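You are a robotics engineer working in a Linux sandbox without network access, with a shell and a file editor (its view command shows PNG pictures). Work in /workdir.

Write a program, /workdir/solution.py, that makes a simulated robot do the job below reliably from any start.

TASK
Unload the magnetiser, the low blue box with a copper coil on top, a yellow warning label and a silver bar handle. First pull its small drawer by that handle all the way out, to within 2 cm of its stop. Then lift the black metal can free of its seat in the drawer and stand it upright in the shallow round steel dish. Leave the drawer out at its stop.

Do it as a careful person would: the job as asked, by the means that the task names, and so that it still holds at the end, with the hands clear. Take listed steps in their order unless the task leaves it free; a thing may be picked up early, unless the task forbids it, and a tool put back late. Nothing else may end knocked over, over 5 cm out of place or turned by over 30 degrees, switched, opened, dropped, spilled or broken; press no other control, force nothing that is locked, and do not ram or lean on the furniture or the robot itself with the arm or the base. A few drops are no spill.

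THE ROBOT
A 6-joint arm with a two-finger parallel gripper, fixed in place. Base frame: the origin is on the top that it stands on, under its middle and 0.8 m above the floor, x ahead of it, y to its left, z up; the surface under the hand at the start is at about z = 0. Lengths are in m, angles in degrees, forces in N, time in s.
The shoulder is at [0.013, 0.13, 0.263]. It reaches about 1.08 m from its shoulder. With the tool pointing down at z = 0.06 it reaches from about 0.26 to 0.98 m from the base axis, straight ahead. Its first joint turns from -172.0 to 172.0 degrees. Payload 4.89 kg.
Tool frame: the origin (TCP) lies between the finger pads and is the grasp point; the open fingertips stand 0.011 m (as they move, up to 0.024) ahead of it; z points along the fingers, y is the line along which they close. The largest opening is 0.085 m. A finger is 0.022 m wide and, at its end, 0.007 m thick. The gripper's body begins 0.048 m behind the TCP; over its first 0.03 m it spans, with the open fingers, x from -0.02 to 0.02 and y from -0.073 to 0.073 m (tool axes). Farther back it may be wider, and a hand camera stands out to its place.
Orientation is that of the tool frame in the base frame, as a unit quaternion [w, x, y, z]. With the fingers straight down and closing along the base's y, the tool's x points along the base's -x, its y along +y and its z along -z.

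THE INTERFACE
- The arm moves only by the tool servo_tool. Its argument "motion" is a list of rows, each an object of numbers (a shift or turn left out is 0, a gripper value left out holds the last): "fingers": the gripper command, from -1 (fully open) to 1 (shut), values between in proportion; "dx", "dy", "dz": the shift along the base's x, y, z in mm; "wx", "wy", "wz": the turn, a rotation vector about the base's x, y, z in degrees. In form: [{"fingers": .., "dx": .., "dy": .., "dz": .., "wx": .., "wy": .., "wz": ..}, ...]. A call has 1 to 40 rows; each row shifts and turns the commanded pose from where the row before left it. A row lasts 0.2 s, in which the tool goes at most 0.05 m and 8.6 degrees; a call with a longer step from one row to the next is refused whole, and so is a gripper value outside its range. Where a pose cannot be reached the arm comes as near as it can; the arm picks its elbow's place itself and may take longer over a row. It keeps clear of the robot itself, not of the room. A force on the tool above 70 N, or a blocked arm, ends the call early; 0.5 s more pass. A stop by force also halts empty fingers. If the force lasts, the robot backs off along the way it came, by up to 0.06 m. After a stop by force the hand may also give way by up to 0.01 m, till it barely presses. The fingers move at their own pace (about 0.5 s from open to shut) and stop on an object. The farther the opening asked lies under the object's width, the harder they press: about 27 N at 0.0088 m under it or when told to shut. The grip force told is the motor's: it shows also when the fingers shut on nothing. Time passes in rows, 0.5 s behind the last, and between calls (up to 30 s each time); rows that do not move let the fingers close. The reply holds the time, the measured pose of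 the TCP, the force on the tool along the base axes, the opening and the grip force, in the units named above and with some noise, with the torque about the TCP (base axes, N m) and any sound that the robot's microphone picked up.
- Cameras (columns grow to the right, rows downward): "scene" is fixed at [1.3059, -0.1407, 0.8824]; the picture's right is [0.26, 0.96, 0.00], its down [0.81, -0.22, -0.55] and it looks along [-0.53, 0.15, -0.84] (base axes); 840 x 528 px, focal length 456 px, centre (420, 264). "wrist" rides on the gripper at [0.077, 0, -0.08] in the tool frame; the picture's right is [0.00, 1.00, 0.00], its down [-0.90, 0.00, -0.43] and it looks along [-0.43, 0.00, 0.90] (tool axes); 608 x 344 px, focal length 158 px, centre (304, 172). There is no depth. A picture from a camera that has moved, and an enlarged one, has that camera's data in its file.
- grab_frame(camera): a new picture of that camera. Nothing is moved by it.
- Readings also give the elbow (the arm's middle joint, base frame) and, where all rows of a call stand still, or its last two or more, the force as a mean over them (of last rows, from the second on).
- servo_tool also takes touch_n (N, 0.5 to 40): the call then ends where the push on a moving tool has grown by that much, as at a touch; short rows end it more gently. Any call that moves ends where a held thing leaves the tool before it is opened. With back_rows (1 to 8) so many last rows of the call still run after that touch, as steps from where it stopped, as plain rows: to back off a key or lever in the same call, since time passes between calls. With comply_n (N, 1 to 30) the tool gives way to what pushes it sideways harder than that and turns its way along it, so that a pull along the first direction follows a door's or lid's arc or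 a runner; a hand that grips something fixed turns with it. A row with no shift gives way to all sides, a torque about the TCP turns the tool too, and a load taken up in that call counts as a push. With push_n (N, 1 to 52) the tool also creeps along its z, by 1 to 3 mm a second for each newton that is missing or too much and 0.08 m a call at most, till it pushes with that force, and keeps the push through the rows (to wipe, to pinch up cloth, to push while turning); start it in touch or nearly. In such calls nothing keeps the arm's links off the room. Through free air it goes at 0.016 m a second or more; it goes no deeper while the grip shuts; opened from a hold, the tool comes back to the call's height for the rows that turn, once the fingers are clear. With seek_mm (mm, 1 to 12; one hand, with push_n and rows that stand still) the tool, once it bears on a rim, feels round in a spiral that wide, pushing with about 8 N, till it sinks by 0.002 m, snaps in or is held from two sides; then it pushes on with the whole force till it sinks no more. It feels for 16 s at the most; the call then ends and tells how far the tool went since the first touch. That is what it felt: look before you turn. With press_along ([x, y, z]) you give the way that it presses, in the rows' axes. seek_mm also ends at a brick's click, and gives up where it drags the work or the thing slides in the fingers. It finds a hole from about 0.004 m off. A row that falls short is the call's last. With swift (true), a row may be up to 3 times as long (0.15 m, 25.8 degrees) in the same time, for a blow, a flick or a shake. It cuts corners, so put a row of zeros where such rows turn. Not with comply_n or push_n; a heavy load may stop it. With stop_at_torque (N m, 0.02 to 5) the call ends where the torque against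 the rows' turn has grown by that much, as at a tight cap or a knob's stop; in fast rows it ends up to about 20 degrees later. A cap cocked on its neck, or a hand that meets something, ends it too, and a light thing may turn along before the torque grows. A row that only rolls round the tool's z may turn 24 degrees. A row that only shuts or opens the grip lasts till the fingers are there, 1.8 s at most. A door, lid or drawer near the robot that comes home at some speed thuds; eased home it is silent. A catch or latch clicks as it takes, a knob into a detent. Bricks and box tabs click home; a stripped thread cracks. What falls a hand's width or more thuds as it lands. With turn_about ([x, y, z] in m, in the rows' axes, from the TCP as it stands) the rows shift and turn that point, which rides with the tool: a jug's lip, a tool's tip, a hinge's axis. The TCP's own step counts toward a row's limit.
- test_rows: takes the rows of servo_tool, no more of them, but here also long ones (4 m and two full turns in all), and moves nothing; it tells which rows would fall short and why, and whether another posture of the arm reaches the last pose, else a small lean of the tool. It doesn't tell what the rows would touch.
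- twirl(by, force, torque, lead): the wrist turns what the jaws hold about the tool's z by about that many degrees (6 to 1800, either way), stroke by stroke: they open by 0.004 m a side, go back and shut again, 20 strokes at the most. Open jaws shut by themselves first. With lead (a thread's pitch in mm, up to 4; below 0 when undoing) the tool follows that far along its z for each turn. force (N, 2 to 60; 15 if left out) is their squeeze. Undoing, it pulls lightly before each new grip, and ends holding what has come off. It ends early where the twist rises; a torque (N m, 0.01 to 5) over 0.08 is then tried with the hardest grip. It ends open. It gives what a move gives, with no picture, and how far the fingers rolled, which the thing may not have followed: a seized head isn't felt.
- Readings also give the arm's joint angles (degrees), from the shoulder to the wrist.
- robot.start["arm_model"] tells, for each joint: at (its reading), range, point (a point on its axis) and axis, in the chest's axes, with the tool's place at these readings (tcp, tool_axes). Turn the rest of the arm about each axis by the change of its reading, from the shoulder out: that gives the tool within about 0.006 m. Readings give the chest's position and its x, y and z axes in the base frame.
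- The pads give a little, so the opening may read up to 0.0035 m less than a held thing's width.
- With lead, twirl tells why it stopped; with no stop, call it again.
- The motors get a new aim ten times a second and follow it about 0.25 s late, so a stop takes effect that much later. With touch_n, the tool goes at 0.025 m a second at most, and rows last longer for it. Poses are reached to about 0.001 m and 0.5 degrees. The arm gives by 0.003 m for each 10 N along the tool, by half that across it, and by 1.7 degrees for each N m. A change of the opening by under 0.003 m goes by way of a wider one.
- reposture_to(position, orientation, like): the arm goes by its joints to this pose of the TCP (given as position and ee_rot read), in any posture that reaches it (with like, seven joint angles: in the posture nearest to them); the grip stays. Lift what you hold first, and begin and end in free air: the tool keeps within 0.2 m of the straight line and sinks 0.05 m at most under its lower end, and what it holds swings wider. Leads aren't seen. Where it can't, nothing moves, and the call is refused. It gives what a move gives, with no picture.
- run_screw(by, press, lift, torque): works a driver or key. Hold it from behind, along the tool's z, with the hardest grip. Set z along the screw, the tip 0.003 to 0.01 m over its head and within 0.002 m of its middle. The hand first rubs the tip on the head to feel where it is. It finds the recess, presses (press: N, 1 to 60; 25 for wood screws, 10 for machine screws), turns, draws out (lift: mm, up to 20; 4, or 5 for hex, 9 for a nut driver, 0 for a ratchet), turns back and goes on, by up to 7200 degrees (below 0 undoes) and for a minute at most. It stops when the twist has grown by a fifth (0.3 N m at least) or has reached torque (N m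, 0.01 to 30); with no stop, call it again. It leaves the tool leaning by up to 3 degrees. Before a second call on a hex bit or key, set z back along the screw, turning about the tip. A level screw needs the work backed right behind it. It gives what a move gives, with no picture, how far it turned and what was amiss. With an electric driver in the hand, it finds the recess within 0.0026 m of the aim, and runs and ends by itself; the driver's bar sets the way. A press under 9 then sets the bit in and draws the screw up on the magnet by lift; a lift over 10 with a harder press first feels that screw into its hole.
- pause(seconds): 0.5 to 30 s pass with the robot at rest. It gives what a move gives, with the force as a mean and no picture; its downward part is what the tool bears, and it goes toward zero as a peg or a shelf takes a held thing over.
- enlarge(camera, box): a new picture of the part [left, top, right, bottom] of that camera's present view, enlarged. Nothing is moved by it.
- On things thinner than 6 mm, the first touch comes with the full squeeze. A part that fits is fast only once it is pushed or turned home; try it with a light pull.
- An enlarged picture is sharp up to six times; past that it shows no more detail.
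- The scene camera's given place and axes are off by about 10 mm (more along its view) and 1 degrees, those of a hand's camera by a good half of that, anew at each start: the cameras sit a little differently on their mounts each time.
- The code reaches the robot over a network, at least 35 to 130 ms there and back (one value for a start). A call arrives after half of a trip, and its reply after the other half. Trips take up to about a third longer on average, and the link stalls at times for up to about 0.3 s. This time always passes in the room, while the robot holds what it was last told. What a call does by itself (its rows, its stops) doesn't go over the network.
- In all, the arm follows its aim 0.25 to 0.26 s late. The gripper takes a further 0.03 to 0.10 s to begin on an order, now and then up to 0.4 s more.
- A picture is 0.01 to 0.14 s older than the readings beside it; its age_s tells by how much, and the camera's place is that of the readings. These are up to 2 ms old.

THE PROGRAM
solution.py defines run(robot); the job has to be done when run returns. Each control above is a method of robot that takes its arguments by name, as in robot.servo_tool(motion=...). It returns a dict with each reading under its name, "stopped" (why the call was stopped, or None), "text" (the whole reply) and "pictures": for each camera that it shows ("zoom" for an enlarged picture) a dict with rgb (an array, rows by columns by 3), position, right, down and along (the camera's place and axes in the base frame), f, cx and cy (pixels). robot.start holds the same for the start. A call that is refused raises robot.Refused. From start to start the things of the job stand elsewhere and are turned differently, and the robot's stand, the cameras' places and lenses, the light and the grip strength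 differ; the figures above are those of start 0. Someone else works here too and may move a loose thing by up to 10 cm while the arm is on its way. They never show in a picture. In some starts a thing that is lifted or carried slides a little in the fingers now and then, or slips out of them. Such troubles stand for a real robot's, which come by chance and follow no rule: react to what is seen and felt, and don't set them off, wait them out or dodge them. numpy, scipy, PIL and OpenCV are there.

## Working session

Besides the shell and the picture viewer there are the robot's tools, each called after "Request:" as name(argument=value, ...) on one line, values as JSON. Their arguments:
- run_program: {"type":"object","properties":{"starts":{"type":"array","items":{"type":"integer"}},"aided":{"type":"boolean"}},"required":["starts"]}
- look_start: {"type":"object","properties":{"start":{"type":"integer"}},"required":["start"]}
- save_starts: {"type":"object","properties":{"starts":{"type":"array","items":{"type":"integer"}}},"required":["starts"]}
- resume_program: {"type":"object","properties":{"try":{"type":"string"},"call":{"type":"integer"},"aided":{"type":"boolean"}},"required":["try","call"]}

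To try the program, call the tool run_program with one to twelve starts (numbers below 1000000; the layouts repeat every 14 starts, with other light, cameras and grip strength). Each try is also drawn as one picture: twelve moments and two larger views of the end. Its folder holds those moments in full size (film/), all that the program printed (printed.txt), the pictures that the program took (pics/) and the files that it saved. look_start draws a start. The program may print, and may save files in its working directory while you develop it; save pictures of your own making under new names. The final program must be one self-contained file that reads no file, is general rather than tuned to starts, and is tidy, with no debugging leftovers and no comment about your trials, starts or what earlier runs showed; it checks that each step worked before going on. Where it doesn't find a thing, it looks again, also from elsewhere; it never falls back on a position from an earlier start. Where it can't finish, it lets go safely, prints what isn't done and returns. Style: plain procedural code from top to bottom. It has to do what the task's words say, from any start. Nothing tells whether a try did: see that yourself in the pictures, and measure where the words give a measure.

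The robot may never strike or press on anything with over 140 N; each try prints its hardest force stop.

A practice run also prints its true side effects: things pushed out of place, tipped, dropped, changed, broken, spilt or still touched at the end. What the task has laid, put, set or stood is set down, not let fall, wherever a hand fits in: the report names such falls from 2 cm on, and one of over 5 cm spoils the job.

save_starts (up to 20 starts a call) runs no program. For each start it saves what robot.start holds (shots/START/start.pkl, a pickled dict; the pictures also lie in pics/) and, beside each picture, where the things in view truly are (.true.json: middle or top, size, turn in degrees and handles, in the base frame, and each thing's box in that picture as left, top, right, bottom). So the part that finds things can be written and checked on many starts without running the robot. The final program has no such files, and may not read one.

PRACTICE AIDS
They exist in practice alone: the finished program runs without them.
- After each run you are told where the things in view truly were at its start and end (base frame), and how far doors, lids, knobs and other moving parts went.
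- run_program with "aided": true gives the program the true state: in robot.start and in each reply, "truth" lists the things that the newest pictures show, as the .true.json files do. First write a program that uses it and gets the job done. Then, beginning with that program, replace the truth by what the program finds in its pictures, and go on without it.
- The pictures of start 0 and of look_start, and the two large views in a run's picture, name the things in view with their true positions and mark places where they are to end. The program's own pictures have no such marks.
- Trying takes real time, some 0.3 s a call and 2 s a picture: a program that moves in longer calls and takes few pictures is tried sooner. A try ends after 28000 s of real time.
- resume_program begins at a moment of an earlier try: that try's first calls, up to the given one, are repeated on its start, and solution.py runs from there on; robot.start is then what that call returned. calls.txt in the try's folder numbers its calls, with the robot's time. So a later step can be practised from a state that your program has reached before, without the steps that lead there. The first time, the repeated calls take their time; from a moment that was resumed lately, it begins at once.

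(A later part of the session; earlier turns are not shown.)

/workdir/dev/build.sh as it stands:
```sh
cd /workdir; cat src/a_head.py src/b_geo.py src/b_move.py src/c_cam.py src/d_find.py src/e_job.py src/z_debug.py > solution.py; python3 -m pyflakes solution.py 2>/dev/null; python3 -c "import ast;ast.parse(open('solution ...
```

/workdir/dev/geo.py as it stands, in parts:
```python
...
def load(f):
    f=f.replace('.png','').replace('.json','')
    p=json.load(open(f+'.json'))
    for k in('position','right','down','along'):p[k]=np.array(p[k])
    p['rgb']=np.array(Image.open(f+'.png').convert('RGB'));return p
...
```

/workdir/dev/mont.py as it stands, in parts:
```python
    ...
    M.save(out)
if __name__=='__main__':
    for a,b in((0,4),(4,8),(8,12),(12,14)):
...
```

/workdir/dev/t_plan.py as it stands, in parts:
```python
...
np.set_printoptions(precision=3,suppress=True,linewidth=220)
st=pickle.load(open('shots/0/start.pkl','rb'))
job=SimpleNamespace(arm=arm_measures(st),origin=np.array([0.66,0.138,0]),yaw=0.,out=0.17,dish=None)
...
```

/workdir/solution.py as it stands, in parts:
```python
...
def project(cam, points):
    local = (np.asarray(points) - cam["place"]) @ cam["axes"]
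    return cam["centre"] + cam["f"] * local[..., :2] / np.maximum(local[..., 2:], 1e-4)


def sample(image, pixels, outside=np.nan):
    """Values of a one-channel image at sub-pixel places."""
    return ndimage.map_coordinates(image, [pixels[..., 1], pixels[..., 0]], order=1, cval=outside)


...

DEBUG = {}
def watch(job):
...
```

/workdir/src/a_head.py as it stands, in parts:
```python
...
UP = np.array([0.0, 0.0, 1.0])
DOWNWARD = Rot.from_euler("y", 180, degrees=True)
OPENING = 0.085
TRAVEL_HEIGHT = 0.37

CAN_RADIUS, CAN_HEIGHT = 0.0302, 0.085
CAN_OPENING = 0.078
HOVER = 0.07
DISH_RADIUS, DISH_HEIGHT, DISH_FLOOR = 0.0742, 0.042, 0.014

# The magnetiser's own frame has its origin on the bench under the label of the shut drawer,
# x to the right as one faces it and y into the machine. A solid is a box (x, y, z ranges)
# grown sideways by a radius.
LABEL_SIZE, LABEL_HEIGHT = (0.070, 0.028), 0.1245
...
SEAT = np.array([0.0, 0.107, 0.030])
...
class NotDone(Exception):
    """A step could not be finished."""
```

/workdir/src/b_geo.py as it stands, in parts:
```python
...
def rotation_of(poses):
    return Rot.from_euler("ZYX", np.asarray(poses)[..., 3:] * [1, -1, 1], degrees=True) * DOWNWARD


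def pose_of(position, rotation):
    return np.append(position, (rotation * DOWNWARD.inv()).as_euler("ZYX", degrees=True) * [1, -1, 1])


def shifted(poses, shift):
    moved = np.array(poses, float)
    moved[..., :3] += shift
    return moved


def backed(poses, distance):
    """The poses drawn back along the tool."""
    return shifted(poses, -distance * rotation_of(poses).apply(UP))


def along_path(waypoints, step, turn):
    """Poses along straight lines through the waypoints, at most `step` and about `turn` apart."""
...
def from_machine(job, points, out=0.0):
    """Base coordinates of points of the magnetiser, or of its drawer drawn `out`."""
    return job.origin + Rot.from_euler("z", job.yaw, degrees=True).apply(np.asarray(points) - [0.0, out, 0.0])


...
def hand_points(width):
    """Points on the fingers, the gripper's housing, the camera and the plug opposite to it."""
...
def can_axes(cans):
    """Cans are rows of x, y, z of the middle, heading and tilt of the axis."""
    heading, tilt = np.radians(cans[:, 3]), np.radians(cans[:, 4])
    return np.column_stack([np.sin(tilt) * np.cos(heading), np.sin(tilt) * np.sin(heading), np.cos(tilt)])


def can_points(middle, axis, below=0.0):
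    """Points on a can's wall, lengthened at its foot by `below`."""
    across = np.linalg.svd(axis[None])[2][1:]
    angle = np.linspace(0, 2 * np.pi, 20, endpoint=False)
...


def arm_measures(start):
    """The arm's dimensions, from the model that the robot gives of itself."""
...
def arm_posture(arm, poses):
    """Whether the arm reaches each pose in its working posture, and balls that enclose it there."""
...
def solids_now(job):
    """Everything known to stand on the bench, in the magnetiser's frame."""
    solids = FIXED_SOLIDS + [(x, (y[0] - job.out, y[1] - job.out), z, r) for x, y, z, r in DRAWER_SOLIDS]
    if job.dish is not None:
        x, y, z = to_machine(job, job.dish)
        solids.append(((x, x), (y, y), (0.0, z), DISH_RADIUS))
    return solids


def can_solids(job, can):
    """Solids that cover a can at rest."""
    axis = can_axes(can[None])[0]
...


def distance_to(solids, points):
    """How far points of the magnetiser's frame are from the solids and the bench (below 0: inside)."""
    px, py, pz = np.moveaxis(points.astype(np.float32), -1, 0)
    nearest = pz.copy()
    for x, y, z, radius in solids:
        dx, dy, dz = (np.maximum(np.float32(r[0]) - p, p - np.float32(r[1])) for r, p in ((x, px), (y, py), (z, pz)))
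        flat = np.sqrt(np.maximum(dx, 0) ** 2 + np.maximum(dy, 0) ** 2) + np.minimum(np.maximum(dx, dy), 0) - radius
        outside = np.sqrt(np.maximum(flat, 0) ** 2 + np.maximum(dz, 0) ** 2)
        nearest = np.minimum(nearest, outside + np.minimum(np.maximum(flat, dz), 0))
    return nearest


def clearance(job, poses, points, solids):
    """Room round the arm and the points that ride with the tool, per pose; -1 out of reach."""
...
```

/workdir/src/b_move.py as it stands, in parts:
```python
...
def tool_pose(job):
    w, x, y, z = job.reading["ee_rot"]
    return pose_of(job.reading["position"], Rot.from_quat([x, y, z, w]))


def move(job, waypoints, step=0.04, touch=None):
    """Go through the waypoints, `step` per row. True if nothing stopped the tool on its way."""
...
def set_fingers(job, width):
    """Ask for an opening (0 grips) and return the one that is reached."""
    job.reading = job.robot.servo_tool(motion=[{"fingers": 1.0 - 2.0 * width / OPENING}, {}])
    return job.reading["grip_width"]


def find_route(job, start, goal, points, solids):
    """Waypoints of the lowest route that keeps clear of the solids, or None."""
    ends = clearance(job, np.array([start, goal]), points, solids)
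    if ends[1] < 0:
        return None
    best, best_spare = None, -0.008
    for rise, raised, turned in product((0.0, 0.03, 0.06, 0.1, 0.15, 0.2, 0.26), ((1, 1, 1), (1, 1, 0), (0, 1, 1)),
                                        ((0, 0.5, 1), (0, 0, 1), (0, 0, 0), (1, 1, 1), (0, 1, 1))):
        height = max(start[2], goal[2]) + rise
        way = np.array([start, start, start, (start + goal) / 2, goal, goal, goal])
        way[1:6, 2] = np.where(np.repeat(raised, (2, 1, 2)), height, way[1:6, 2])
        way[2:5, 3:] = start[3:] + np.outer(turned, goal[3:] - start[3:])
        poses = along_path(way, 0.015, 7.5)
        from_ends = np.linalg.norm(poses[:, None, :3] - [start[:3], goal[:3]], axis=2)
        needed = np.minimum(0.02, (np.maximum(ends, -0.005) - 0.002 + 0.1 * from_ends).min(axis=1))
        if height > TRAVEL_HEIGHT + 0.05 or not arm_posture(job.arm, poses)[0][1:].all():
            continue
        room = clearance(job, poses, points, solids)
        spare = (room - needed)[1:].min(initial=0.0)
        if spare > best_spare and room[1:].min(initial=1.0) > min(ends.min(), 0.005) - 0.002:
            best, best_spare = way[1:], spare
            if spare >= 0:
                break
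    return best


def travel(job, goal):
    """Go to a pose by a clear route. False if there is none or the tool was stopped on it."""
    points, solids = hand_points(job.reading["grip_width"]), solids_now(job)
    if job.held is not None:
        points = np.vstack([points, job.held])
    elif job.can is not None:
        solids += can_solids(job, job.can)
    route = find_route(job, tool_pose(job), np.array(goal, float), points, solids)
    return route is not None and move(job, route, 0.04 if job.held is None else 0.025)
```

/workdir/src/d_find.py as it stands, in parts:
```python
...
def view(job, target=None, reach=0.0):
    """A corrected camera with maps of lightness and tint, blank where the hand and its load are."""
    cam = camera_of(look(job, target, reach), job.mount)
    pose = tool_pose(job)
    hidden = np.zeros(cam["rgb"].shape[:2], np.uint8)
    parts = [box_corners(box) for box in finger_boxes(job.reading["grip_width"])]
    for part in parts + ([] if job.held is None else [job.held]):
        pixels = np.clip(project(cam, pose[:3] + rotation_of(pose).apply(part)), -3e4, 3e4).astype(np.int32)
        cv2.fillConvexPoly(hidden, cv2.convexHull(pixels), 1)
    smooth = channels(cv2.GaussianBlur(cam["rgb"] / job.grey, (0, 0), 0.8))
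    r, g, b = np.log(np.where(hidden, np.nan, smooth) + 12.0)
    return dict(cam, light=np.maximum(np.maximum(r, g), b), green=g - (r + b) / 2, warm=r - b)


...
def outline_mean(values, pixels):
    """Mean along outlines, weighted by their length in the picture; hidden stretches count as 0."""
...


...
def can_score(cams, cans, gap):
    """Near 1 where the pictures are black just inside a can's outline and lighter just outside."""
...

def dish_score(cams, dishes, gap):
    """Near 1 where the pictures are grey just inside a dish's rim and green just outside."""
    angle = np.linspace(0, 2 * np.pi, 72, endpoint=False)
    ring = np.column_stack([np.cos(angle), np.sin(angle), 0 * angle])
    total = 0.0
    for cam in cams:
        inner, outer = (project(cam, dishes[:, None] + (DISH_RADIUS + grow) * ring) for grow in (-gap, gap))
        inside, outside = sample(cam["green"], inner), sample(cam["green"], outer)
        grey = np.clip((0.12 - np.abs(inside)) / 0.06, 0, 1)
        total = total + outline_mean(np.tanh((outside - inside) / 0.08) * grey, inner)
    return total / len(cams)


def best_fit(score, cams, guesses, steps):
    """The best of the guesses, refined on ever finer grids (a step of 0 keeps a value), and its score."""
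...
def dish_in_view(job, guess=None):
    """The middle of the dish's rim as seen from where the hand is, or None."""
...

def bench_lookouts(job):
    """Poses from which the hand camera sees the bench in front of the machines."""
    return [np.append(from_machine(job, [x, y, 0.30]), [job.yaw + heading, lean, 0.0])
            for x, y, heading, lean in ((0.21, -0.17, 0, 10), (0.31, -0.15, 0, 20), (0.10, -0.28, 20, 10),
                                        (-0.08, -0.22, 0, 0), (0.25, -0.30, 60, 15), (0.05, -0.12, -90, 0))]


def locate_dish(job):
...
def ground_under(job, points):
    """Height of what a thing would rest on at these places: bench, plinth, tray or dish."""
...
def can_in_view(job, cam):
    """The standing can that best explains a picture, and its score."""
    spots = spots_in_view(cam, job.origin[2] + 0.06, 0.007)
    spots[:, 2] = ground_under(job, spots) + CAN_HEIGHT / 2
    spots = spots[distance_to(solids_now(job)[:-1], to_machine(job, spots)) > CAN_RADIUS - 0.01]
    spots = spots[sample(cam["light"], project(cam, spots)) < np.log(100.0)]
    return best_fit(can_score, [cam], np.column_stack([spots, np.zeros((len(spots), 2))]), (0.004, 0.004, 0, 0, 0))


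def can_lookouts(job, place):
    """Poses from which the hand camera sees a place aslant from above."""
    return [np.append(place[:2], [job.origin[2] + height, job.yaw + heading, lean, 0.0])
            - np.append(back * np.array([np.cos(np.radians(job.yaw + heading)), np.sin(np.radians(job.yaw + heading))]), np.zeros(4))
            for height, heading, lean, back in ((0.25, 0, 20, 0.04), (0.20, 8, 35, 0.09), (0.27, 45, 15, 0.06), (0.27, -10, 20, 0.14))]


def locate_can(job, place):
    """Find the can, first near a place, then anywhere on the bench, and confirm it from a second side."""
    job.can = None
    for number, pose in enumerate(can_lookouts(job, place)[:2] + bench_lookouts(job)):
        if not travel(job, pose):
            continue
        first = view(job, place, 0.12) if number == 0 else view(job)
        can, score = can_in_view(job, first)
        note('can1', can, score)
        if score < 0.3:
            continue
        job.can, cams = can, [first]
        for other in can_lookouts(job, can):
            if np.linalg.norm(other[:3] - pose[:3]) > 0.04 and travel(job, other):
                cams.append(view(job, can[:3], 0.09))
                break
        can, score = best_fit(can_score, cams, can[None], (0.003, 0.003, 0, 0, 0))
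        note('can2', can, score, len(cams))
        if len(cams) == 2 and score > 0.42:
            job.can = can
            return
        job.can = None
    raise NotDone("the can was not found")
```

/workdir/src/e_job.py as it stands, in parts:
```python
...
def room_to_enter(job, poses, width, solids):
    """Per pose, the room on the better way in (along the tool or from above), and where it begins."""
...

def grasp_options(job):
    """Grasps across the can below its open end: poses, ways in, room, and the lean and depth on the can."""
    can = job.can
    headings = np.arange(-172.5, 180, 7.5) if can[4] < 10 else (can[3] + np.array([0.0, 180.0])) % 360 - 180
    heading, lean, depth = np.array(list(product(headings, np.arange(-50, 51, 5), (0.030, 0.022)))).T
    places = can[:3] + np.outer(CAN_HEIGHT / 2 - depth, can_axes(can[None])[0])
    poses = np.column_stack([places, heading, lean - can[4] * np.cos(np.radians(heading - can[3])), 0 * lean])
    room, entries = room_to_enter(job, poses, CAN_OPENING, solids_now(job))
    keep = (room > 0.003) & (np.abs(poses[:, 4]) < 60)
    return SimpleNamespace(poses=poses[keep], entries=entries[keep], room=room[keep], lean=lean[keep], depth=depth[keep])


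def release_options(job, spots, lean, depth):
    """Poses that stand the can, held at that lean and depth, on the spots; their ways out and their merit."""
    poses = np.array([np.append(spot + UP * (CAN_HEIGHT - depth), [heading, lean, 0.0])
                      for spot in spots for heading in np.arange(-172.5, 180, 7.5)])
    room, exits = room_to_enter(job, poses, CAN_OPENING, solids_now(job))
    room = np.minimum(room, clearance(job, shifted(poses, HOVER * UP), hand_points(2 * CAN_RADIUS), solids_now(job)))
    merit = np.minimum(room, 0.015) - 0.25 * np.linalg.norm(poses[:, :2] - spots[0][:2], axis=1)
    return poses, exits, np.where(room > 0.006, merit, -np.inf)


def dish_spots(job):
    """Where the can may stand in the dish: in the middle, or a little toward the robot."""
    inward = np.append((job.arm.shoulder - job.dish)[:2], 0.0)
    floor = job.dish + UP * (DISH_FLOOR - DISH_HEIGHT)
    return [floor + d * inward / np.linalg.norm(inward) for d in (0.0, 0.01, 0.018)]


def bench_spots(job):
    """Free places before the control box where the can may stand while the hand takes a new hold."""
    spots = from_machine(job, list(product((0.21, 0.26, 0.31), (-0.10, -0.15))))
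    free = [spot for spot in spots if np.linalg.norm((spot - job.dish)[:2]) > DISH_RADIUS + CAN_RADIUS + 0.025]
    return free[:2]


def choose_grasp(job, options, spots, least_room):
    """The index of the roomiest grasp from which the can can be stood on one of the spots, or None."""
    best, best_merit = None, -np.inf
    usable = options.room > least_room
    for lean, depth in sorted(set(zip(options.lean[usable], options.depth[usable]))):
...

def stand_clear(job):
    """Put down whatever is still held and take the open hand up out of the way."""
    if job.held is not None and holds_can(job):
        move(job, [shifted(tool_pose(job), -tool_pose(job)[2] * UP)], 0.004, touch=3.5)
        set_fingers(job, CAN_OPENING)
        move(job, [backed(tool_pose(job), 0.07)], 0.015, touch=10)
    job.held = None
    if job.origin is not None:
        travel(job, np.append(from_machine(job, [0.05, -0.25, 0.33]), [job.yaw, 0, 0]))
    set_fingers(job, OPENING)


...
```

```bash
cd /workdir; python3 - <<'E'
import re
def sub(f,a,b):
    s=open(f).read(); assert s.count(a)==1,(f,a,s.count(a)); open(f,'w').write(s.replace(a,b))
sub('src/a_head.py','''CAN_OPENING = 0.078
HOVER = 0.07
DISH_RADIUS, DISH_HEIGHT, DISH_FLOOR = 0.0742, 0.042, 0.014
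''','''CAN_OPENING = 0.078
SLIDE_ROOM = 0.04
HOVER = 0.085
DISH_RADIUS, DISH_BORE, DISH_HEIGHT, DISH_FLOOR = 0.0742, 0.064, 0.042, 0.014
''')
sub('src/a_head.py','''# grown sideways by a radius.''','''# grown sideways by a radius; a ring also has the radius of its bore.''')
sub('src/b_geo.py','''def pose_of(position, rotation):
    return np.append(position, (rotation * DOWNWARD.inv()).as_euler("ZYX", degrees=True) * [1, -1, 1])''',
'''def pose_of(position, rotation):
    return np.hstack([position, (rotation * DOWNWARD.inv()).as_euler("ZYX", degrees=True) * [1, -1, 1]])


def toward(heading):
    return np.array([np.cos(np.radians(heading)), np.sin(np.radians(heading)), 0.0])''')
sub('src/b_geo.py','''        solids.append(((x, x), (y, y), (0.0, z), DISH_RADIUS))
''','''        solids += [((x, x), (y, y), (0.0, z), DISH_RADIUS, DISH_BORE), ((x, x), (y, y), (0.0, DISH_FLOOR), DISH_RADIUS)]
''')
sub('src/b_geo.py','''    for x, y, z, radius in solids:
''','''    for x, y, z, radius, *bore in solids:
''')
sub('src/b_geo.py','''        outside = np.sqrt(''','''        if bore:
            flat = np.maximum(flat, bore[0] - radius - flat)
        outside = np.sqrt(''')
s=open('src/b_move.py').read()
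s=s[:s.index('def find_route')]+'''def find_route(job, start, goal, points, solids):
    """Waypoints of the lowest route that keeps clear of the solids, or None."""
    ends = clearance(job, np.array([start, goal]), points, solids)
    if ends[1] < 0:
        return None
    aside = np.cross(UP, goal[:3] - start[:3])
    aside /= max(np.linalg.norm(aside), 0.1)
    best, best_spare = None, -0.008
    for rise, swerve, raised, turned in product((0.0, 0.03, 0.06, 0.1, 0.15, 0.2, 0.26), (0.0, 0.04, -0.04),
                                                ((1, 1, 1), (1, 1, 0), (0, 1, 1)),
                                                ((0, 0.5, 1), (0, 0, 1), (0, 0, 0), (1, 1, 1), (0, 1, 1))):
        height = max(start[2], goal[2]) + rise
        way = np.array([start, start, start, shifted((start + goal) / 2, swerve * aside), goal, goal, goal])
        way[1:6, 2] = np.where(np.repeat(raised, (2, 1, 2)), height, way[1:6, 2])
        way[2:5, 3:] = start[3:] + np.outer(turned, goal[3:] - start[3:])
        poses = along_path(way, 0.015, 7.5)
        if height > TRAVEL_HEIGHT + 0.05 or not arm_posture(job.arm, poses)[0][1:].all():
            continue
        from_ends = np.linalg.norm(poses[:, None, :3] - [start[:3], goal[:3]], axis=2)
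        needed = np.minimum(0.02, (np.maximum(ends, -0.005) - 0.002 + 0.1 * from_ends).min(axis=1))
        room = clearance(job, poses, points, solids)
        spare = (room - needed)[1:].min(initial=0.0)
        if spare > best_spare and room[1:].min(initial=1.0) > min(ends.min(), 0.005) - 0.002:
            best, best_spare = way[1:], spare
            if spare >= 0:
                break
    return best


def travel(job, goal):
    """Go to a pose by a clear route. False if there is none or the tool was stopped on it."""
    points, solids = hand_points(job.reading["grip_width"]), solids_now(job)
    if job.held is not None:
        points = np.vstack([points, can_points(*job.held, below=SLIDE_ROOM)])
    elif job.can is not None:
        solids += can_solids(job, job.can)
    route = find_route(job, tool_pose(job), np.array(goal, float), points, solids)
    note('route', goal, None if route is None else np.round(route[2, :3], 3))
    return route is not None and move(job, route, 0.04 if job.held is None else 0.025)


'''
open('src/b_move.py','w').write(s)

sub('src/d_find.py','[] if job.held is None else [job.held]','[] if job.held is None else [can_points(*job.held)]')
sub('src/d_find.py','''def dish_score(cams, dishes, gap):
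    """Near 1 where the pictures are grey just inside a dish's rim and green just outside."""
    angle = np.linspace(0, 2 * np.pi, 72, endpoint=False)
    ring = np.column_stack([np.cos(angle), np.sin(angle), 0 * angle])
    total = 0.0
    for cam in cams:
        inner, outer = (project(cam, dishes[:, None] + (DISH_RADIUS + grow) * ring) for grow in (-gap, gap))
''','''def dish_outline(cam, dishes, grow):
    """Pixels along the rims of dishes enlarged by `grow`."""
    ring = np.array([toward(angle) for angle in range(0, 360, 5)])
    return project(cam, dishes[:, None] + (DISH_RADIUS + grow) * ring)


def dish_score(cams, dishes, gap):
    """Near 1 where the pictures are grey just inside a dish's rim and green just outside."""
    total = 0.0
    for cam in cams:
        inner, outer = (dish_outline(cam, dishes, grow) for grow in (-gap, gap))
''')
sub('src/d_find.py','''def bench_lookouts(job):''','''def dish_unmoved(job):
    """Whether what the hand and the can leave in view of the dish's rim lies where it did."""
    cam = view(job, job.dish, 0.11)
    inner, outer = (dish_outline(cam, job.dish[None], grow) for grow in (-0.003, 0.003))
    in_view = outline_mean(np.isfinite(sample(cam["light"], inner) + sample(cam["light"], outer)) * 1.0, inner)[0]
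    dish, score = best_fit(dish_score, [cam], job.dish[None], (0.004, 0.004, 0))
    note('unmoved', dish, score, in_view)
    return in_view > 0.2 and score > 0.5 * in_view and np.linalg.norm(dish - job.dish) < 0.01


def bench_lookouts(job):''')
s=open('src/d_find.py').read()
a=s.index('    return [np.append(place[:2], [job.origin[2] + height');b=s.index('def locate_can')
s=s[:a]+'''    ground = np.append(place[:2], job.origin[2])
    return [np.append(ground + height * UP - back * toward(job.yaw + heading), [job.yaw + heading, lean, 0.0])
            for height, heading, lean, back in ((0.25, 0, 20, 0.04), (0.20, 8, 35, 0.09), (0.27, 45, 15, 0.06),
                                                (0.27, -10, 20, 0.14))]


'''+s[b:]
s=s.replace('solids_now(job)[:-1]','solids_now(job)[:-2]')
open('src/d_find.py','w').write(s)

s=open('src/e_job.py').read()
a=s.index('def grasp_options');b=s.index('def stand_clear')
s=s[:a]+'''def grasp_options(job):
    """Grasps across the can below its top: poses, ways in, room, and the lean and depth on the can."""
    can = job.can
    heading, lean, depth = np.array(list(product(HEADINGS, np.arange(-50, 51, 5), (0.036, 0.030, 0.022)))).T
    places = can[:3] + np.outer(CAN_HEIGHT / 2 - depth, can_axes(can[None])[0])
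    stance = Rot.from_euler("ZY", can[3:], degrees=True)
    rotations = stance * rotation_of(np.column_stack([places, heading, lean, 0 * lean]))
    toward_palm = depth * np.cos(np.radians(lean)) + CAN_RADIUS * np.abs(np.sin(np.radians(lean)))
    keep = np.flatnonzero((toward_palm < 0.043) & (rotations.apply(UP)[:, 2] < -0.5))
    poses = pose_of(places[keep], rotations[keep])
    room, entries = room_to_enter(job, poses, CAN_OPENING, solids_now(job))
    return SimpleNamespace(poses=poses, entries=entries, room=room, lean=lean[keep], depth=depth[keep])


def release_options(job, spots, lean, depth):
    """Poses that stand the can, held at that lean and depth, on the spots; their ways out and their merit."""
    poses = np.array([np.append(spot + UP * (CAN_HEIGHT - depth), [heading, lean, 0.0])
                      for spot in spots for heading in HEADINGS])
    room, exits = room_to_enter(job, poses, CAN_OPENING, solids_now(job))
    room = np.minimum(room, clearance(job, shifted(poses, HOVER * UP), hand_points(2 * CAN_RADIUS), solids_now(job)))
    merit = np.minimum(room, 0.015) - 0.25 * np.linalg.norm(poses[:, :2] - spots[0][:2], axis=1)
    return poses, exits, np.where(room > 0.006, merit, -np.inf)


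def dish_spots(job):
    """Where the can may stand in the dish: in the middle, or a little toward the robot."""
    inward = np.append((job.arm.shoulder - job.dish)[:2], 0.0)
    floor = job.dish + UP * (DISH_FLOOR - DISH_HEIGHT)
    return [floor + d * inward / np.linalg.norm(inward) for d in (0.0, 0.01, 0.018)]


def bench_spots(job):
    """Free places before the control box where the can may stand while the hand takes a new hold."""
    spots = from_machine(job, list(product((0.21, 0.25, 0.29, 0.33), (-0.11, -0.15, -0.075), [0.0])))
    free = [spot for spot in spots if np.linalg.norm((spot - job.dish)[:2]) > DISH_RADIUS + CAN_RADIUS + 0.025]
    return free[:3]


def choose_grasp(job, options, spots, least_room):
    """The index of the roomiest deep grasp from which the can can be stood on one of the spots, or None."""
    best, best_merit = None, -np.inf
    own = np.where(options.room > least_room, 1.5 * np.minimum(options.room, 0.014) + 0.5 * options.depth, -np.inf)
    while spots and own.max(initial=-np.inf) + 0.015 > best_merit:
        lean, depth = options.lean[own.argmax()], options.depth[own.argmax()]
        alike = np.flatnonzero((options.lean == lean) & (options.depth == depth))
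        poses, _, merit = release_options(job, spots, lean, depth)
        turning = np.abs(options.poses[alike, 3, None] - poses[:, 3]) + np.abs(poses[:, 3] - tool_pose(job)[3]) / 4
        total = (own[alike, None] + merit - 2e-5 * turning).max(axis=1)
        if total.max() > best_merit:
            best, best_merit = alike[total.argmax()], total.max()
        own[alike] = -np.inf
    return best


def holds_can(job):
    return abs(job.reading["grip_width"] - 2 * CAN_RADIUS) < 0.009


def lift_clear(job):
    """Lift the can off its seat, then on upward by the way with the most room."""
    off_seat = shifted(tool_pose(job), 0.012 * UP)
    points = np.vstack([hand_points(2 * CAN_RADIUS), can_points(*job.held)])
    ways = []
    for aside in ([0, 0, 0], [0, -0.012, 0], [0, 0.012, 0], [0.015, 0, 0], [-0.015, 0, 0]):
        clear = shifted(off_seat, from_machine(job, aside) - job.origin)
        ways += [[off_seat, clear, shifted(clear, 0.04 * UP)], [off_seat, clear, shifted(backed(clear, 0.03), 0.02 * UP)]]
    rooms = [clearance(job, along_path(way, 0.008, 5), points, solids_now(job)) for way in ways]
    merits = [room.min() + 0.5 * min(room[-1], 0.02) - 1e-4 * k for k, room in enumerate(rooms)]
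    return move(job, ways[np.argmax(merits)], 0.005, touch=15)


def pick_can(job, grasp, entry):
    """Take the can and lift it. False if it was not where it had been seen or is not in the fingers."""
    set_fingers(job, CAN_OPENING)
    if not travel(job, entry):
        return False
    cam = view(job, job.can[:3], 0.12)
    there = can_score([cam], job.can[None], 0.004)[0]
    can, score = can_in_view(job, cam)
    note('recheck', there, can, score)
    if score > there + 0.2 and np.linalg.norm((can - job.can)[:2]) > 0.008:
        return False
    reached = move(job, [grasp], 0.004, touch=6)
    if reached:
        set_fingers(job, 0.0)
    note('grip', reached, job.reading['grip_width'])
    if not (reached and holds_can(job)):
        set_fingers(job, CAN_OPENING)
        move(job, [entry], 0.01)
        return False
    to_tool = rotation_of(grasp).inv()
    job.held = to_tool.apply(job.can[:3] - grasp[:3]), to_tool.apply(can_axes(job.can[None])[0])
    job.can = None
    lifted = lift_clear(job)
    note('lifted', lifted, job.reading['grip_width'], job.reading.get('mean force'))
    return holds_can(job)


def choose_release(job, spots, lean, depth):
    """The best pose to stand the held can on one of the spots and the way out of it, or None."""
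    if not spots:
        return None
    poses, exits, merit = release_options(job, spots, lean, depth)
    best = np.argmax(merit - 2e-5 * np.abs(poses[:, 3] - tool_pose(job)[3]))
    return (poses[best], exits[best]) if np.isfinite(merit[best]) else None


def relocate_dish(job, hover):
    """With the can in hand, look round for the dish from above where it was. False if it is not seen."""
    for shift, turn in ((0.0, 0), (0.04, 0), (0.0, 60), (0.0, -60), (-0.06, 0), (0.0, 120), (0.0, -120), (0.09, 0)):
        pose = hover + np.append(shift * toward(hover[3]) + abs(shift) / 2 * UP, [turn, 0.0, 0.0])
        dish = dish_in_view(job, job.dish) if travel(job, pose) else None
        if dish is not None:
            job.dish = dish
            return True
        if not holds_can(job):
            break
    return False


def mean_push(job):
    """The upward force on the tool at rest."""
    job.reading = job.robot.pause(seconds=0.5)
    return job.reading["mean force"][2]


def lower_until_borne(job, lowest):
    """Lower the can until what lies under it bears its weight. False if it does not."""
    hanging = mean_push(job)
    for _ in range(5):
        touched = not move(job, [lowest], 0.004, touch=3.5)
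        borne = mean_push(job) > hanging + 2.0
        note('setdown', touched, borne, hanging, job.reading['mean force'], tool_pose(job)[2] - lowest[2])
        if borne or not touched or not holds_can(job):
            break
    return borne and holds_can(job)


def set_down(job, release, way_out):
    """Stand the can, let go and draw the hand back. False if nothing took it over."""
    if not lower_until_borne(job, shifted(release, -0.012 * UP)):
        return False
    set_fingers(job, CAN_OPENING)
    job.held = None
    move(job, [tool_pose(job) + way_out - release], 0.015)
    return True


def carry_can(job, lean, depth, to_dish):
    """Bring the held can to the dish, or to a spot for a new hold. Returns that place; None if it slips out."""
    for _ in range(5):
        plan = choose_release(job, dish_spots(job), lean, depth) if to_dish else None
        to_dish = plan is not None
        plan = plan or choose_release(job, bench_spots(job), lean, depth)
        if plan is None:
            break
        hover = shifted(plan[0], HOVER * UP)
        note('release', to_dish, plan[0])
        dish = job.dish
        arrived = travel(job, hover)
        if arrived and to_dish and not dish_unmoved(job):
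            to_dish = relocate_dish(job, hover)
            arrived = to_dish and np.linalg.norm(job.dish - dish) < 0.006 and travel(job, hover)
        if arrived and set_down(job, *plan):
            return plan[0][:3]
        if not holds_can(job):
            return None
    raise NotDone("the can could not be set down")


def after_slip(job):
    """The can has left the fingers: rise clear of it. Returns where to look for it."""
    pose = tool_pose(job)
    note('SLIP', pose, job.reading['stopped'])
    job.held = None
    move(job, [shifted(pose, 0.06 * UP)], 0.02, touch=10)
    set_fingers(job, CAN_OPENING)
    job.reading = job.robot.pause(seconds=2.0)
    return np.append(pose[:2], job.origin[2] + 0.05)


def stands_in_dish(job):
    return job.can[4] < 10 and np.linalg.norm((job.can[:3] - job.dish)[:2]) < 0.036


def unload_can(job):
    place, set_by_hand = from_machine(job, SEAT + UP * CAN_HEIGHT / 2, job.out), False
    for _ in range(9):
        locate_dish(job)
        locate_can(job, place)
        if set_by_hand and stands_in_dish(job):
            return
        options = grasp_options(job)
        for to_dish, least_room in ((True, 0.007), (False, 0.007), (True, 0.003), (False, 0.003)):
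            choice = choose_grasp(job, options, dish_spots(job) if to_dish else bench_spots(job), least_room)
            if choice is not None:
                break
        else:
            raise NotDone("there is no room to grasp the can")
        note('grasp', to_dish, options.poses[choice], options.room[choice], options.depth[choice])
        place, set_by_hand = job.can[:3], False
        if pick_can(job, options.poses[choice], options.entries[choice]):
            spot = carry_can(job, options.lean[choice], options.depth[choice], to_dish)
            if spot is not None:
                place, set_by_hand = np.append(spot[:2], ground_under(job, spot[None]) + CAN_HEIGHT / 2), True
                job.can = np.append(place, [0.0, 0.0])
        if job.held is not None:
            place = after_slip(job)
    raise NotDone("the can does not stand in the dish")


'''+s[b:]
s=s.replace('''        move(job, [shifted(tool_pose(job), -tool_pose(job)[2] * UP)], 0.004, touch=3.5)
''','''        lower_until_borne(job, shifted(tool_pose(job), -tool_pose(job)[2] * UP))
''')
open('src/e_job.py','w').write(s)
sub('src/a_head.py','TRAVEL_HEIGHT = 0.37\n','TRAVEL_HEIGHT = 0.37\nHEADINGS = np.arange(-172.5, 180.1, 7.5)\n')
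E
bash dev/build.sh
cat > dev/t_plan2.py <<'E'
import pickle,time,sys
src=open('solution.py').read()
exec(src[:src.index('DEBUG = {}')])
def note(*a):pass
np.set_printoptions(precision=3,suppress=True,linewidth=220)
st=pickle.load(open('shots/0/start.pkl','rb'))
C={0:(.694,.074),3:(.688,.073),4:(.662,.098),5:(.653,.105),6:(.669,.119),8:(.667,.044),9:(.68,.075),10:(.694,.073),11:(.664,.118),12:(.66,.031)}
D=[(1.099,.027),(1.003,.047),(.952,-.006),(1.024,.027),(.914,.002),(1.01,.013),(1.065,-.001),(.982,.002),(.818,-.015),(.931,-.043),(.894,-.015),(.839,.019),(.816,-.057),(.919,-.036)]
def mk(k):
    job=SimpleNamespace(arm=arm_measures(st),origin=np.array([0.71 if k==9 else 0.66,0.138,0]),yaw=0.,out=0.17,dish=np.r_[D[k],0.042],held=None)
    job.can=np.r_[C.get(k,(.66,.075)),0.0725,0,0]
    return job
def setpose(job,p,w):
    x,y,z,ww=rotation_of(np.array(p,float)).as_quat();job.reading={'position':p[:3],'ee_rot':[ww,x,y,z],'grip_width':w}
def plan(job):
    setpose(job,[.6,.06,.2,8,35,0],.078)
    t=time.time();o=grasp_options(job)
    for to_dish,lr in ((True,.007),(False,.007),(True,.003),(False,.003)):
        c=choose_grasp(job,o,dish_spots(job) if to_dish else bench_spots(job),lr)
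        if c is not None:break
    else: print('none');return
    g=o.poses[c];up=shifted(g,0.052*UP);setpose(job,up,.06)
    r=choose_release(job,dish_spots(job) if to_dish else bench_spots(job),o.lean[c],o.depth[c])
    tt=rotation_of(g).inv();held=tt.apply(job.can[:3]-g[:3]),tt.apply(can_axes(job.can[None])[0])
    t1=time.time()
    way=find_route(job,up,shifted(r[0],HOVER*UP),np.vstack([hand_points(.06),can_points(*held,below=SLIDE_ROOM)]),solids_now(job))
    print(to_dish,g,'room %.3f depth %.3f'%(o.room[c],o.depth[c]),r[0],None if way is None else way[2,:3],'%.1fs %.1fs'%(t1-t,time.time()-t1))
if __name__=='__main__':
    for k in range(14):print(k,end=' ');plan(mk(k))
E
python3 dev/t_plan2.py
```

```text
0 True [  0.694   0.074   0.085 -15.    -50.      0.   ] room 0.007 depth 0.030 [   1.099    0.027    0.069 -150.     -50.       0.   ] [0.896 0.05  0.184] 4.3s 0.4s
1 True [   0.66     0.075    0.079 -127.5    -15.       0.   ] room 0.021 depth 0.036 [   1.003    0.047    0.063 -127.5    -15.       0.   ] [0.831 0.061 0.178] 3.6s 0.4s
2 True [  0.66    0.075   0.079 -75.    -10.      0.   ] room 0.016 depth 0.036 [  0.952  -0.006   0.063 -75.    -10.      0.   ] [0.806 0.034 0.178] 4.3s 0.4s
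3 True [   0.688    0.073    0.079 -135.     -15.       0.   ] room 0.015 depth 0.036 [   1.024    0.027    0.063 -150.     -15.       0.   ] [0.856 0.05  0.178] 3.9s 0.4s
4 True [ 0.662  0.098  0.079 90.     5.     0.   ] room 0.013 depth 0.036 [ 0.914  0.002  0.063 90.     5.     0.   ] [0.788 0.05  0.178] 3.2s 0.4s
5 True [ 0.653  0.105  0.079 90.    10.     0.   ] room 0.013 depth 0.036 [ 1.01   0.013  0.063 15.    10.     0.   ] [0.832 0.059 0.178] 1.8s 1.6s
6 True [   0.669    0.119    0.085 -105.     -35.       0.   ] room 0.016 depth 0.030 [   1.065   -0.001    0.069 -142.5    -35.       0.   ] [0.867 0.059 0.184] 2.4s 0.6s
7 True [   0.66     0.075    0.079 -105.     -15.      -0.   ] room 0.017 depth 0.036 [   0.982    0.002    0.063 -105.     -15.       0.   ] [0.821 0.038 0.178] 3.7s 0.4s
8 True [  0.667   0.044   0.079  52.5   -15.      0.   ] room 0.016 depth 0.036 [  0.818  -0.015   0.063  52.5   -15.      0.   ] [0.757 0.052 0.178] 3.6s 0.4s
9 True [  0.68    0.075   0.079 -52.5   -10.      0.   ] room 0.017 depth 0.036 [  0.931  -0.043   0.063 -52.5   -10.      0.   ] [0.823 0.052 0.178] 4.5s 0.5s
10 True [  0.694   0.073   0.079 -45.    -15.     -0.   ] room 0.015 depth 0.036 [  0.894  -0.015   0.063 -45.    -15.      0.   ] [0.794 0.029 0.178] 4.8s 0.4s
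11 True [ 0.664  0.118  0.079 90.    15.     0.   ] room 0.017 depth 0.036 [ 0.839  0.019  0.063 90.    15.     0.   ] [0.752 0.068 0.148] 2.8s 0.0s
12 True [  0.66    0.031   0.079  67.5   -15.      0.   ] room 0.018 depth 0.036 [  0.816  -0.057   0.063  45.    -15.      0.   ] [ 0.738 -0.013  0.298] 3.4s 1.5s
13 True [  0.66    0.075   0.079 -52.5   -15.      0.   ] room 0.021 depth 0.036 [  0.919  -0.036   0.063 -52.5   -15.      0.   ] [0.79  0.019 0.178] 4.4s 0.4s
```

Request:
run_program(starts=[27,28,29,32,39,40])

```text
start 27: the program ran to its end; ended at 160 s after 87 calls; force stops 0; side effects: none; picture: runs/010_start27/film.png
truly, at the start (base frame, m): magnetiser drawer middle [0.66, 0.21, 0.048], slid to 0.0 (shut 0.0, open 0.17); steel parts dish middle [0.919, -0.036, 0.021], turned -51.0 degrees; armature middle [0.2, -0.03, 0.02], turned 7.0 degrees
truly, at the end (base frame, m): magnetiser drawer middle [0.66, 0.04, 0.048], slid to 0.17 (shut 0.0, open 0.17); magnet can middle [0.919, -0.036, 0.057], turned 97.0 degrees; steel parts dish middle [0.919, -0.036, 0.021], turned -51.0 degrees; magnetiser power switch middle [0.856, 0.165, 0.152], turned to -0.0 degrees (shut 0.0, open 90.0); magnetiser voltage dial middle [0.93, 0.165, 0.152], turned to -0.0 degrees (shut 0.0, open 180.0); magnetiser pulse button middle [0.893, 0.173, 0.074], slid to -0.0 (shut 0.0, open 0.006); magnetiser charge button middle [1.004, 0.173, 0.152], slid to -0.0 (shut 0.0, open 0.006)
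truly, parts that move: magnetiser drawer slides from 0 (shut) to 170 (open) mm: 0 at the start, 0 to 170 on the way, 170 at the end; magnetiser power switch turns from 0 (shut) to 90 (open) degrees: -0 at the start, -0 to -0 on the way, -0 at the end; magnetiser voltage dial turns from 0 (shut) to 180 (open) degrees: -0 at the start, -0 to -0 on the way, -0 at the end; magnetiser pulse button slides from 0 (shut) to 6 (open) mm: -0 at the start, -0 to -0 on the way, -0 at the end; magnetiser charge button slides from 0 (shut) to 6 (open) mm: -0 at the start, -0 to -0 on the way, -0 at the end; magnetiser dump button slides from 0 (shut) to 6 (open) mm: -0 at the start, -0 to -0 on the way, -0 at the end; balancing machine start button slides from 0 (shut) to 6 (open) mm: -0 at the start, -0 to -0 on the way, -0 at the end; balancing machine power switch turns from 0 (shut) to 90 (open) degrees: -0 at the start, -0 to -0 on the way, -0 at the end
Done: the drawer is out at its stop and the can stands in the dish.

start 28: the program ran to its end; ended at 117 s after 60 calls; force stops 0; side effects: none; picture: runs/010_start28/film.png
truly, at the start (base frame, m): magnetiser drawer middle [0.66, 0.21, 0.048], slid to 0.0 (shut 0.0, open 0.17); steel parts dish middle [1.099, 0.027, 0.021], turned 121.0 degrees; armature middle [0.2, -0.03, 0.02], turned 7.0 degrees
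truly, at the end (base frame, m): magnetiser drawer middle [0.66, 0.04, 0.048], slid to 0.1696 (shut 0.0, open 0.17); magnet can middle [1.078, 0.029, 0.057], turned -148.0 degrees; steel parts dish middle [1.099, 0.027, 0.021], turned 121.0 degrees; magnetiser power switch middle [0.856, 0.165, 0.152], turned to -0.0 degrees (shut 0.0, open 90.0); magnetiser voltage dial middle [0.93, 0.165, 0.152], turned to -0.0 degrees (shut 0.0, open 180.0); magnetiser pulse button middle [0.893, 0.173, 0.074], slid to -0.0 (shut 0.0, open 0.006); magnetiser charge button middle [1.004, 0.173, 0.152], slid to -0.0 (shut 0.0, open 0.006)
truly, parts that move: magnetiser drawer slides from 0 (shut) to 170 (open) mm: 0 at the start, 0 to 170 on the way, 169.6 at the end; magnetiser power switch turns from 0 (shut) to 90 (open) degrees: -0 at the start, -0 to -0 on the way, -0 at the end; magnetiser voltage dial turns from 0 (shut) to 180 (open) degrees: -0 at the start, -0 to -0 on the way, -0 at the end; magnetiser pulse button slides from 0 (shut) to 6 (open) mm: -0 at the start, -0 to -0 on the way, -0 at the end; magnetiser charge button slides from 0 (shut) to 6 (open) mm: -0 at the start, -0 to -0 on the way, -0 at the end; magnetiser dump button slides from 0 (shut) to 6 (open) mm: -0 at the start, -0 to -0 on the way, -0 at the end; balancing machine start button slides from 0 (shut) to 6 (open) mm: -0 at the start, -0 to -0 on the way, -0 at the end; balancing machine power switch turns from 0 (shut) to 90 (open) degrees: -0 at the start, -0 to -0 on the way, -0 at the end
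Done: the drawer is out at its stop and the can stands in the dish.

start 29: the program ran to its end; ended at 120 s after 55 calls; force stops 0; side effects: none; picture: runs/010_start29/film.png
truly, at the start (base frame, m): magnetiser drawer middle [0.66, 0.21, 0.048], slid to 0.0 (shut 0.0, open 0.17); steel parts dish middle [1.003, 0.047, 0.021], turned -20.0 degrees
truly, at the end (base frame, m): magnetiser drawer middle [0.66, 0.04, 0.048], slid to 0.1699 (shut 0.0, open 0.17); magnet can middle [1.001, 0.045, 0.057], turned 91.0 degrees; steel parts dish middle [1.003, 0.047, 0.021], turned -20.0 degrees; magnetiser power switch middle [0.856, 0.165, 0.152], turned to -0.0 degrees (shut 0.0, open 90.0); magnetiser voltage dial middle [0.93, 0.165, 0.152], turned to -0.0 degrees (shut 0.0, open 180.0); magnetiser pulse button middle [0.893, 0.173, 0.074], slid to -0.0 (shut 0.0, open 0.006); magnetiser charge button middle [1.004, 0.173, 0.152], slid to -0.0 (shut 0.0, open 0.006)
truly, parts that move: magnetiser drawer slides from 0 (shut) to 170 (open) mm: 0 at the start, 0 to 170 on the way, 169.9 at the end; magnetiser power switch turns from 0 (shut) to 90 (open) degrees: -0 at the start, -0 to -0 on the way, -0 at the end; magnetiser voltage dial turns from 0 (shut) to 180 (open) degrees: -0 at the start, -0 to -0 on the way, -0 at the end; magnetiser pulse button slides from 0 (shut) to 6 (open) mm: -0 at the start, -0 to -0 on the way, -0 at the end; magnetiser charge button slides from 0 (shut) to 6 (open) mm: -0 at the start, -0 to -0 on the way, -0 at the end; magnetiser dump button slides from 0 (shut) to 6 (open) mm: -0 at the start, -0 to -0 on the way, -0 at the end; balancing machine start button slides from 0 (shut) to 6 (open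) mm: -0 at the start, -0 to -0 on the way, -0 at the end; balancing machine power switch turns from 0 (shut) to 90 (open) degrees: -0 at the start, -0 to -0 on the way, -0 at the end
Done: the drawer is out at its stop and the can stands in the dish.

start 32: the program ran to its end; ended at 143 s after 72 calls; force stops 0; side effects: none; picture: runs/010_start32/film.png
truly, at the start (base frame, m): magnetiser drawer middle [0.66, 0.21, 0.048], slid to 0.0 (shut 0.0, open 0.17); steel parts dish middle [0.914, 0.002, 0.021], turned 47.0 degrees; balancing machine start button middle [0.297, 0.182, 0.074], slid to -0.0 (shut 0.0, open 0.006); balancing machine power switch middle [0.223, 0.174, 0.074], turned to -0.0 degrees (shut 0.0, open 90.0); balancing machine hood middle [-0.01, 0.2, 0.096], turned to -0.0 degrees (shut 0.0, open 100.0); armature middle [0.2, -0.03, 0.02], turned 7.0 degrees
truly, at the end (base frame, m): magnetiser drawer middle [0.66, 0.04, 0.048], slid to 0.1698 (shut 0.0, open 0.17); magnet can middle [0.914, 0.002, 0.057], turned 128.0 degrees; steel parts dish middle [0.914, 0.002, 0.021], turned 47.0 degrees; magnetiser power switch middle [0.856, 0.164, 0.152], turned to -0.0 degrees (shut 0.0, open 90.0); magnetiser voltage dial middle [0.93, 0.164, 0.152], turned to -0.0 degrees (shut 0.0, open 180.0); magnetiser pulse button middle [0.893, 0.172, 0.074], slid to -0.0 (shut 0.0, open 0.006); magnetiser charge button middle [1.004, 0.172, 0.152], slid to -0.0 (shut 0.0, open 0.006)
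truly, parts that move: magnetiser drawer slides from 0 (shut) to 170 (open) mm: 0 at the start, 0 to 170 on the way, 169.8 at the end; balancing machine start button slides from 0 (shut) to 6 (open) mm: -0 at the start, -0 to -0 on the way, -0 at the end; balancing machine power switch turns from 0 (shut) to 90 (open) degrees: -0 at the start, -0 to -0 on the way, -0 at the end; balancing machine hood turns from 0 (shut) to 100 (open) degrees: -0 at the start, -0 to -0 on the way, -0 at the end; magnetiser power switch turns from 0 (shut) to 90 (open) degrees: -0 at the start, -0 to -0 on the way, -0 at the end; magnetiser voltage dial turns from 0 (shut) to 180 (open) degrees: -0 at the start, -0 to -0 on the way, -0 at the end; magnetiser charge button slides from 0 (shut) to 6 (open) mm: -0 at the start, -0 to -0 on the way, -0 at the end; magnetiser dump button slides from 0 (shut) to 6 (open) mm: -0 at the start, -0 to -0 on the way, -0 at the end
Done: the drawer is out at its stop and the can stands in the dish.

start 39: the program ran to its end; ended at 112 s after 55 calls; force stops 0; side effects: none; picture: runs/010_start39/film.png
truly, at the start (base frame, m): magnetiser drawer middle [0.66, 0.21, 0.048], slid to 0.0 (shut 0.0, open 0.17); steel parts dish middle [0.839, 0.019, 0.021], turned -168.0 degrees; armature middle [0.2, -0.03, 0.02], turned 7.0 degrees
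truly, at the end (base frame, m): magnetiser drawer middle [0.66, 0.04, 0.048], slid to 0.1695 (shut 0.0, open 0.17); magnet can middle [0.836, 0.018, 0.057], turned -55.0 degrees; steel parts dish middle [0.839, 0.019, 0.021], turned -168.0 degrees; magnetiser power switch middle [0.856, 0.164, 0.152], turned to -0.0 degrees (shut 0.0, open 90.0); magnetiser voltage dial middle [0.93, 0.164, 0.152], turned to -0.0 degrees (shut 0.0, open 180.0); magnetiser pulse button middle [0.893, 0.172, 0.074], slid to -0.0 (shut 0.0, open 0.006)
truly, parts that move: magnetiser drawer slides from 0 (shut) to 170 (open) mm: 0 at the start, 0 to 170 on the way, 169.5 at the end; magnetiser power switch turns from 0 (shut) to 90 (open) degrees: -0 at the start, -0 to -0 on the way, -0 at the end; magnetiser voltage dial turns from 0 (shut) to 180 (open) degrees: -0 at the start, -0 to -0 on the way, -0 at the end; magnetiser pulse button slides from 0 (shut) to 6 (open) mm: -0 at the start, -0 to -0 on the way, -0 at the end; magnetiser charge button slides from 0 (shut) to 6 (open) mm: -0 at the start, -0 to -0 on the way, -0 at the end; magnetiser dump button slides from 0 (shut) to 6 (open) mm: -0 at the start, -0 to -0 on the way, -0 at the end; balancing machine start button slides from 0 (shut) to 6 (open) mm: -0 at the start, -0 to -0 on the way, -0 at the end; balancing machine power switch turns from 0 (shut) to 90 (open) degrees: -0 at the start, -0 to -0 on the way, -0 at the end
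Done: the drawer is out at its stop and the can stands in the dish.

start 40: the program ran to its end; ended at 144 s after 72 calls; force stops 0; side effects: none; picture: runs/010_start40/film.png
truly, at the start (base frame, m): magnetiser drawer middle [0.66, 0.21, 0.048], slid to -0.0 (shut 0.0, open 0.17); steel parts dish middle [0.816, -0.057, 0.021], turned -52.0 degrees; armature middle [0.2, -0.03, 0.02], turned 7.0 degrees
truly, at the end (base frame, m): magnetiser drawer middle [0.66, 0.04, 0.048], slid to 0.17 (shut 0.0, open 0.17); magnet can middle [0.816, -0.057, 0.057], turned -62.0 degrees; steel parts dish middle [0.816, -0.057, 0.021], turned -52.0 degrees; magnetiser power switch middle [0.856, 0.164, 0.152], turned to -0.0 degrees (shut 0.0, open 90.0); magnetiser voltage dial middle [0.93, 0.164, 0.152], turned to -0.0 degrees (shut 0.0, open 180.0); magnetiser pulse button middle [0.893, 0.172, 0.074], slid to -0.0 (shut 0.0, open 0.006); magnetiser charge button middle [1.004, 0.172, 0.152], slid to -0.0 (shut 0.0, open 0.006)
truly, parts that move: magnetiser drawer slides from 0 (shut) to 170 (open) mm: -0 at the start, -0 to 170 on the way, 170 at the end; magnetiser power switch turns from 0 (shut) to 90 (open) degrees: -0 at the start, -0 to -0 on the way, -0 at the end; magnetiser voltage dial turns from 0 (shut) to 180 (open) degrees: -0 at the start, -0 to -0 on the way, -0 at the end; magnetiser pulse button slides from 0 (shut) to 6 (open) mm: -0 at the start, -0 to -0 on the way, -0 at the end; magnetiser charge button slides from 0 (shut) to 6 (open) mm: -0 at the start, -0 to -0 on the way, -0 at the end; magnetiser dump button slides from 0 (shut) to 6 (open) mm: -0 at the start, -0 to -0 on the way, -0 at the end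; balancing machine start button slides from 0 (shut) to 6 (open) mm: -0 at the start, -0 to -0 on the way, -0 at the end; balancing machine power switch turns from 0 (shut) to 90 (open) degrees: -0 at the start, -0 to -0 on the way, -0 at the end
Done: the drawer is out at its stop and the can stands in the dish.
```

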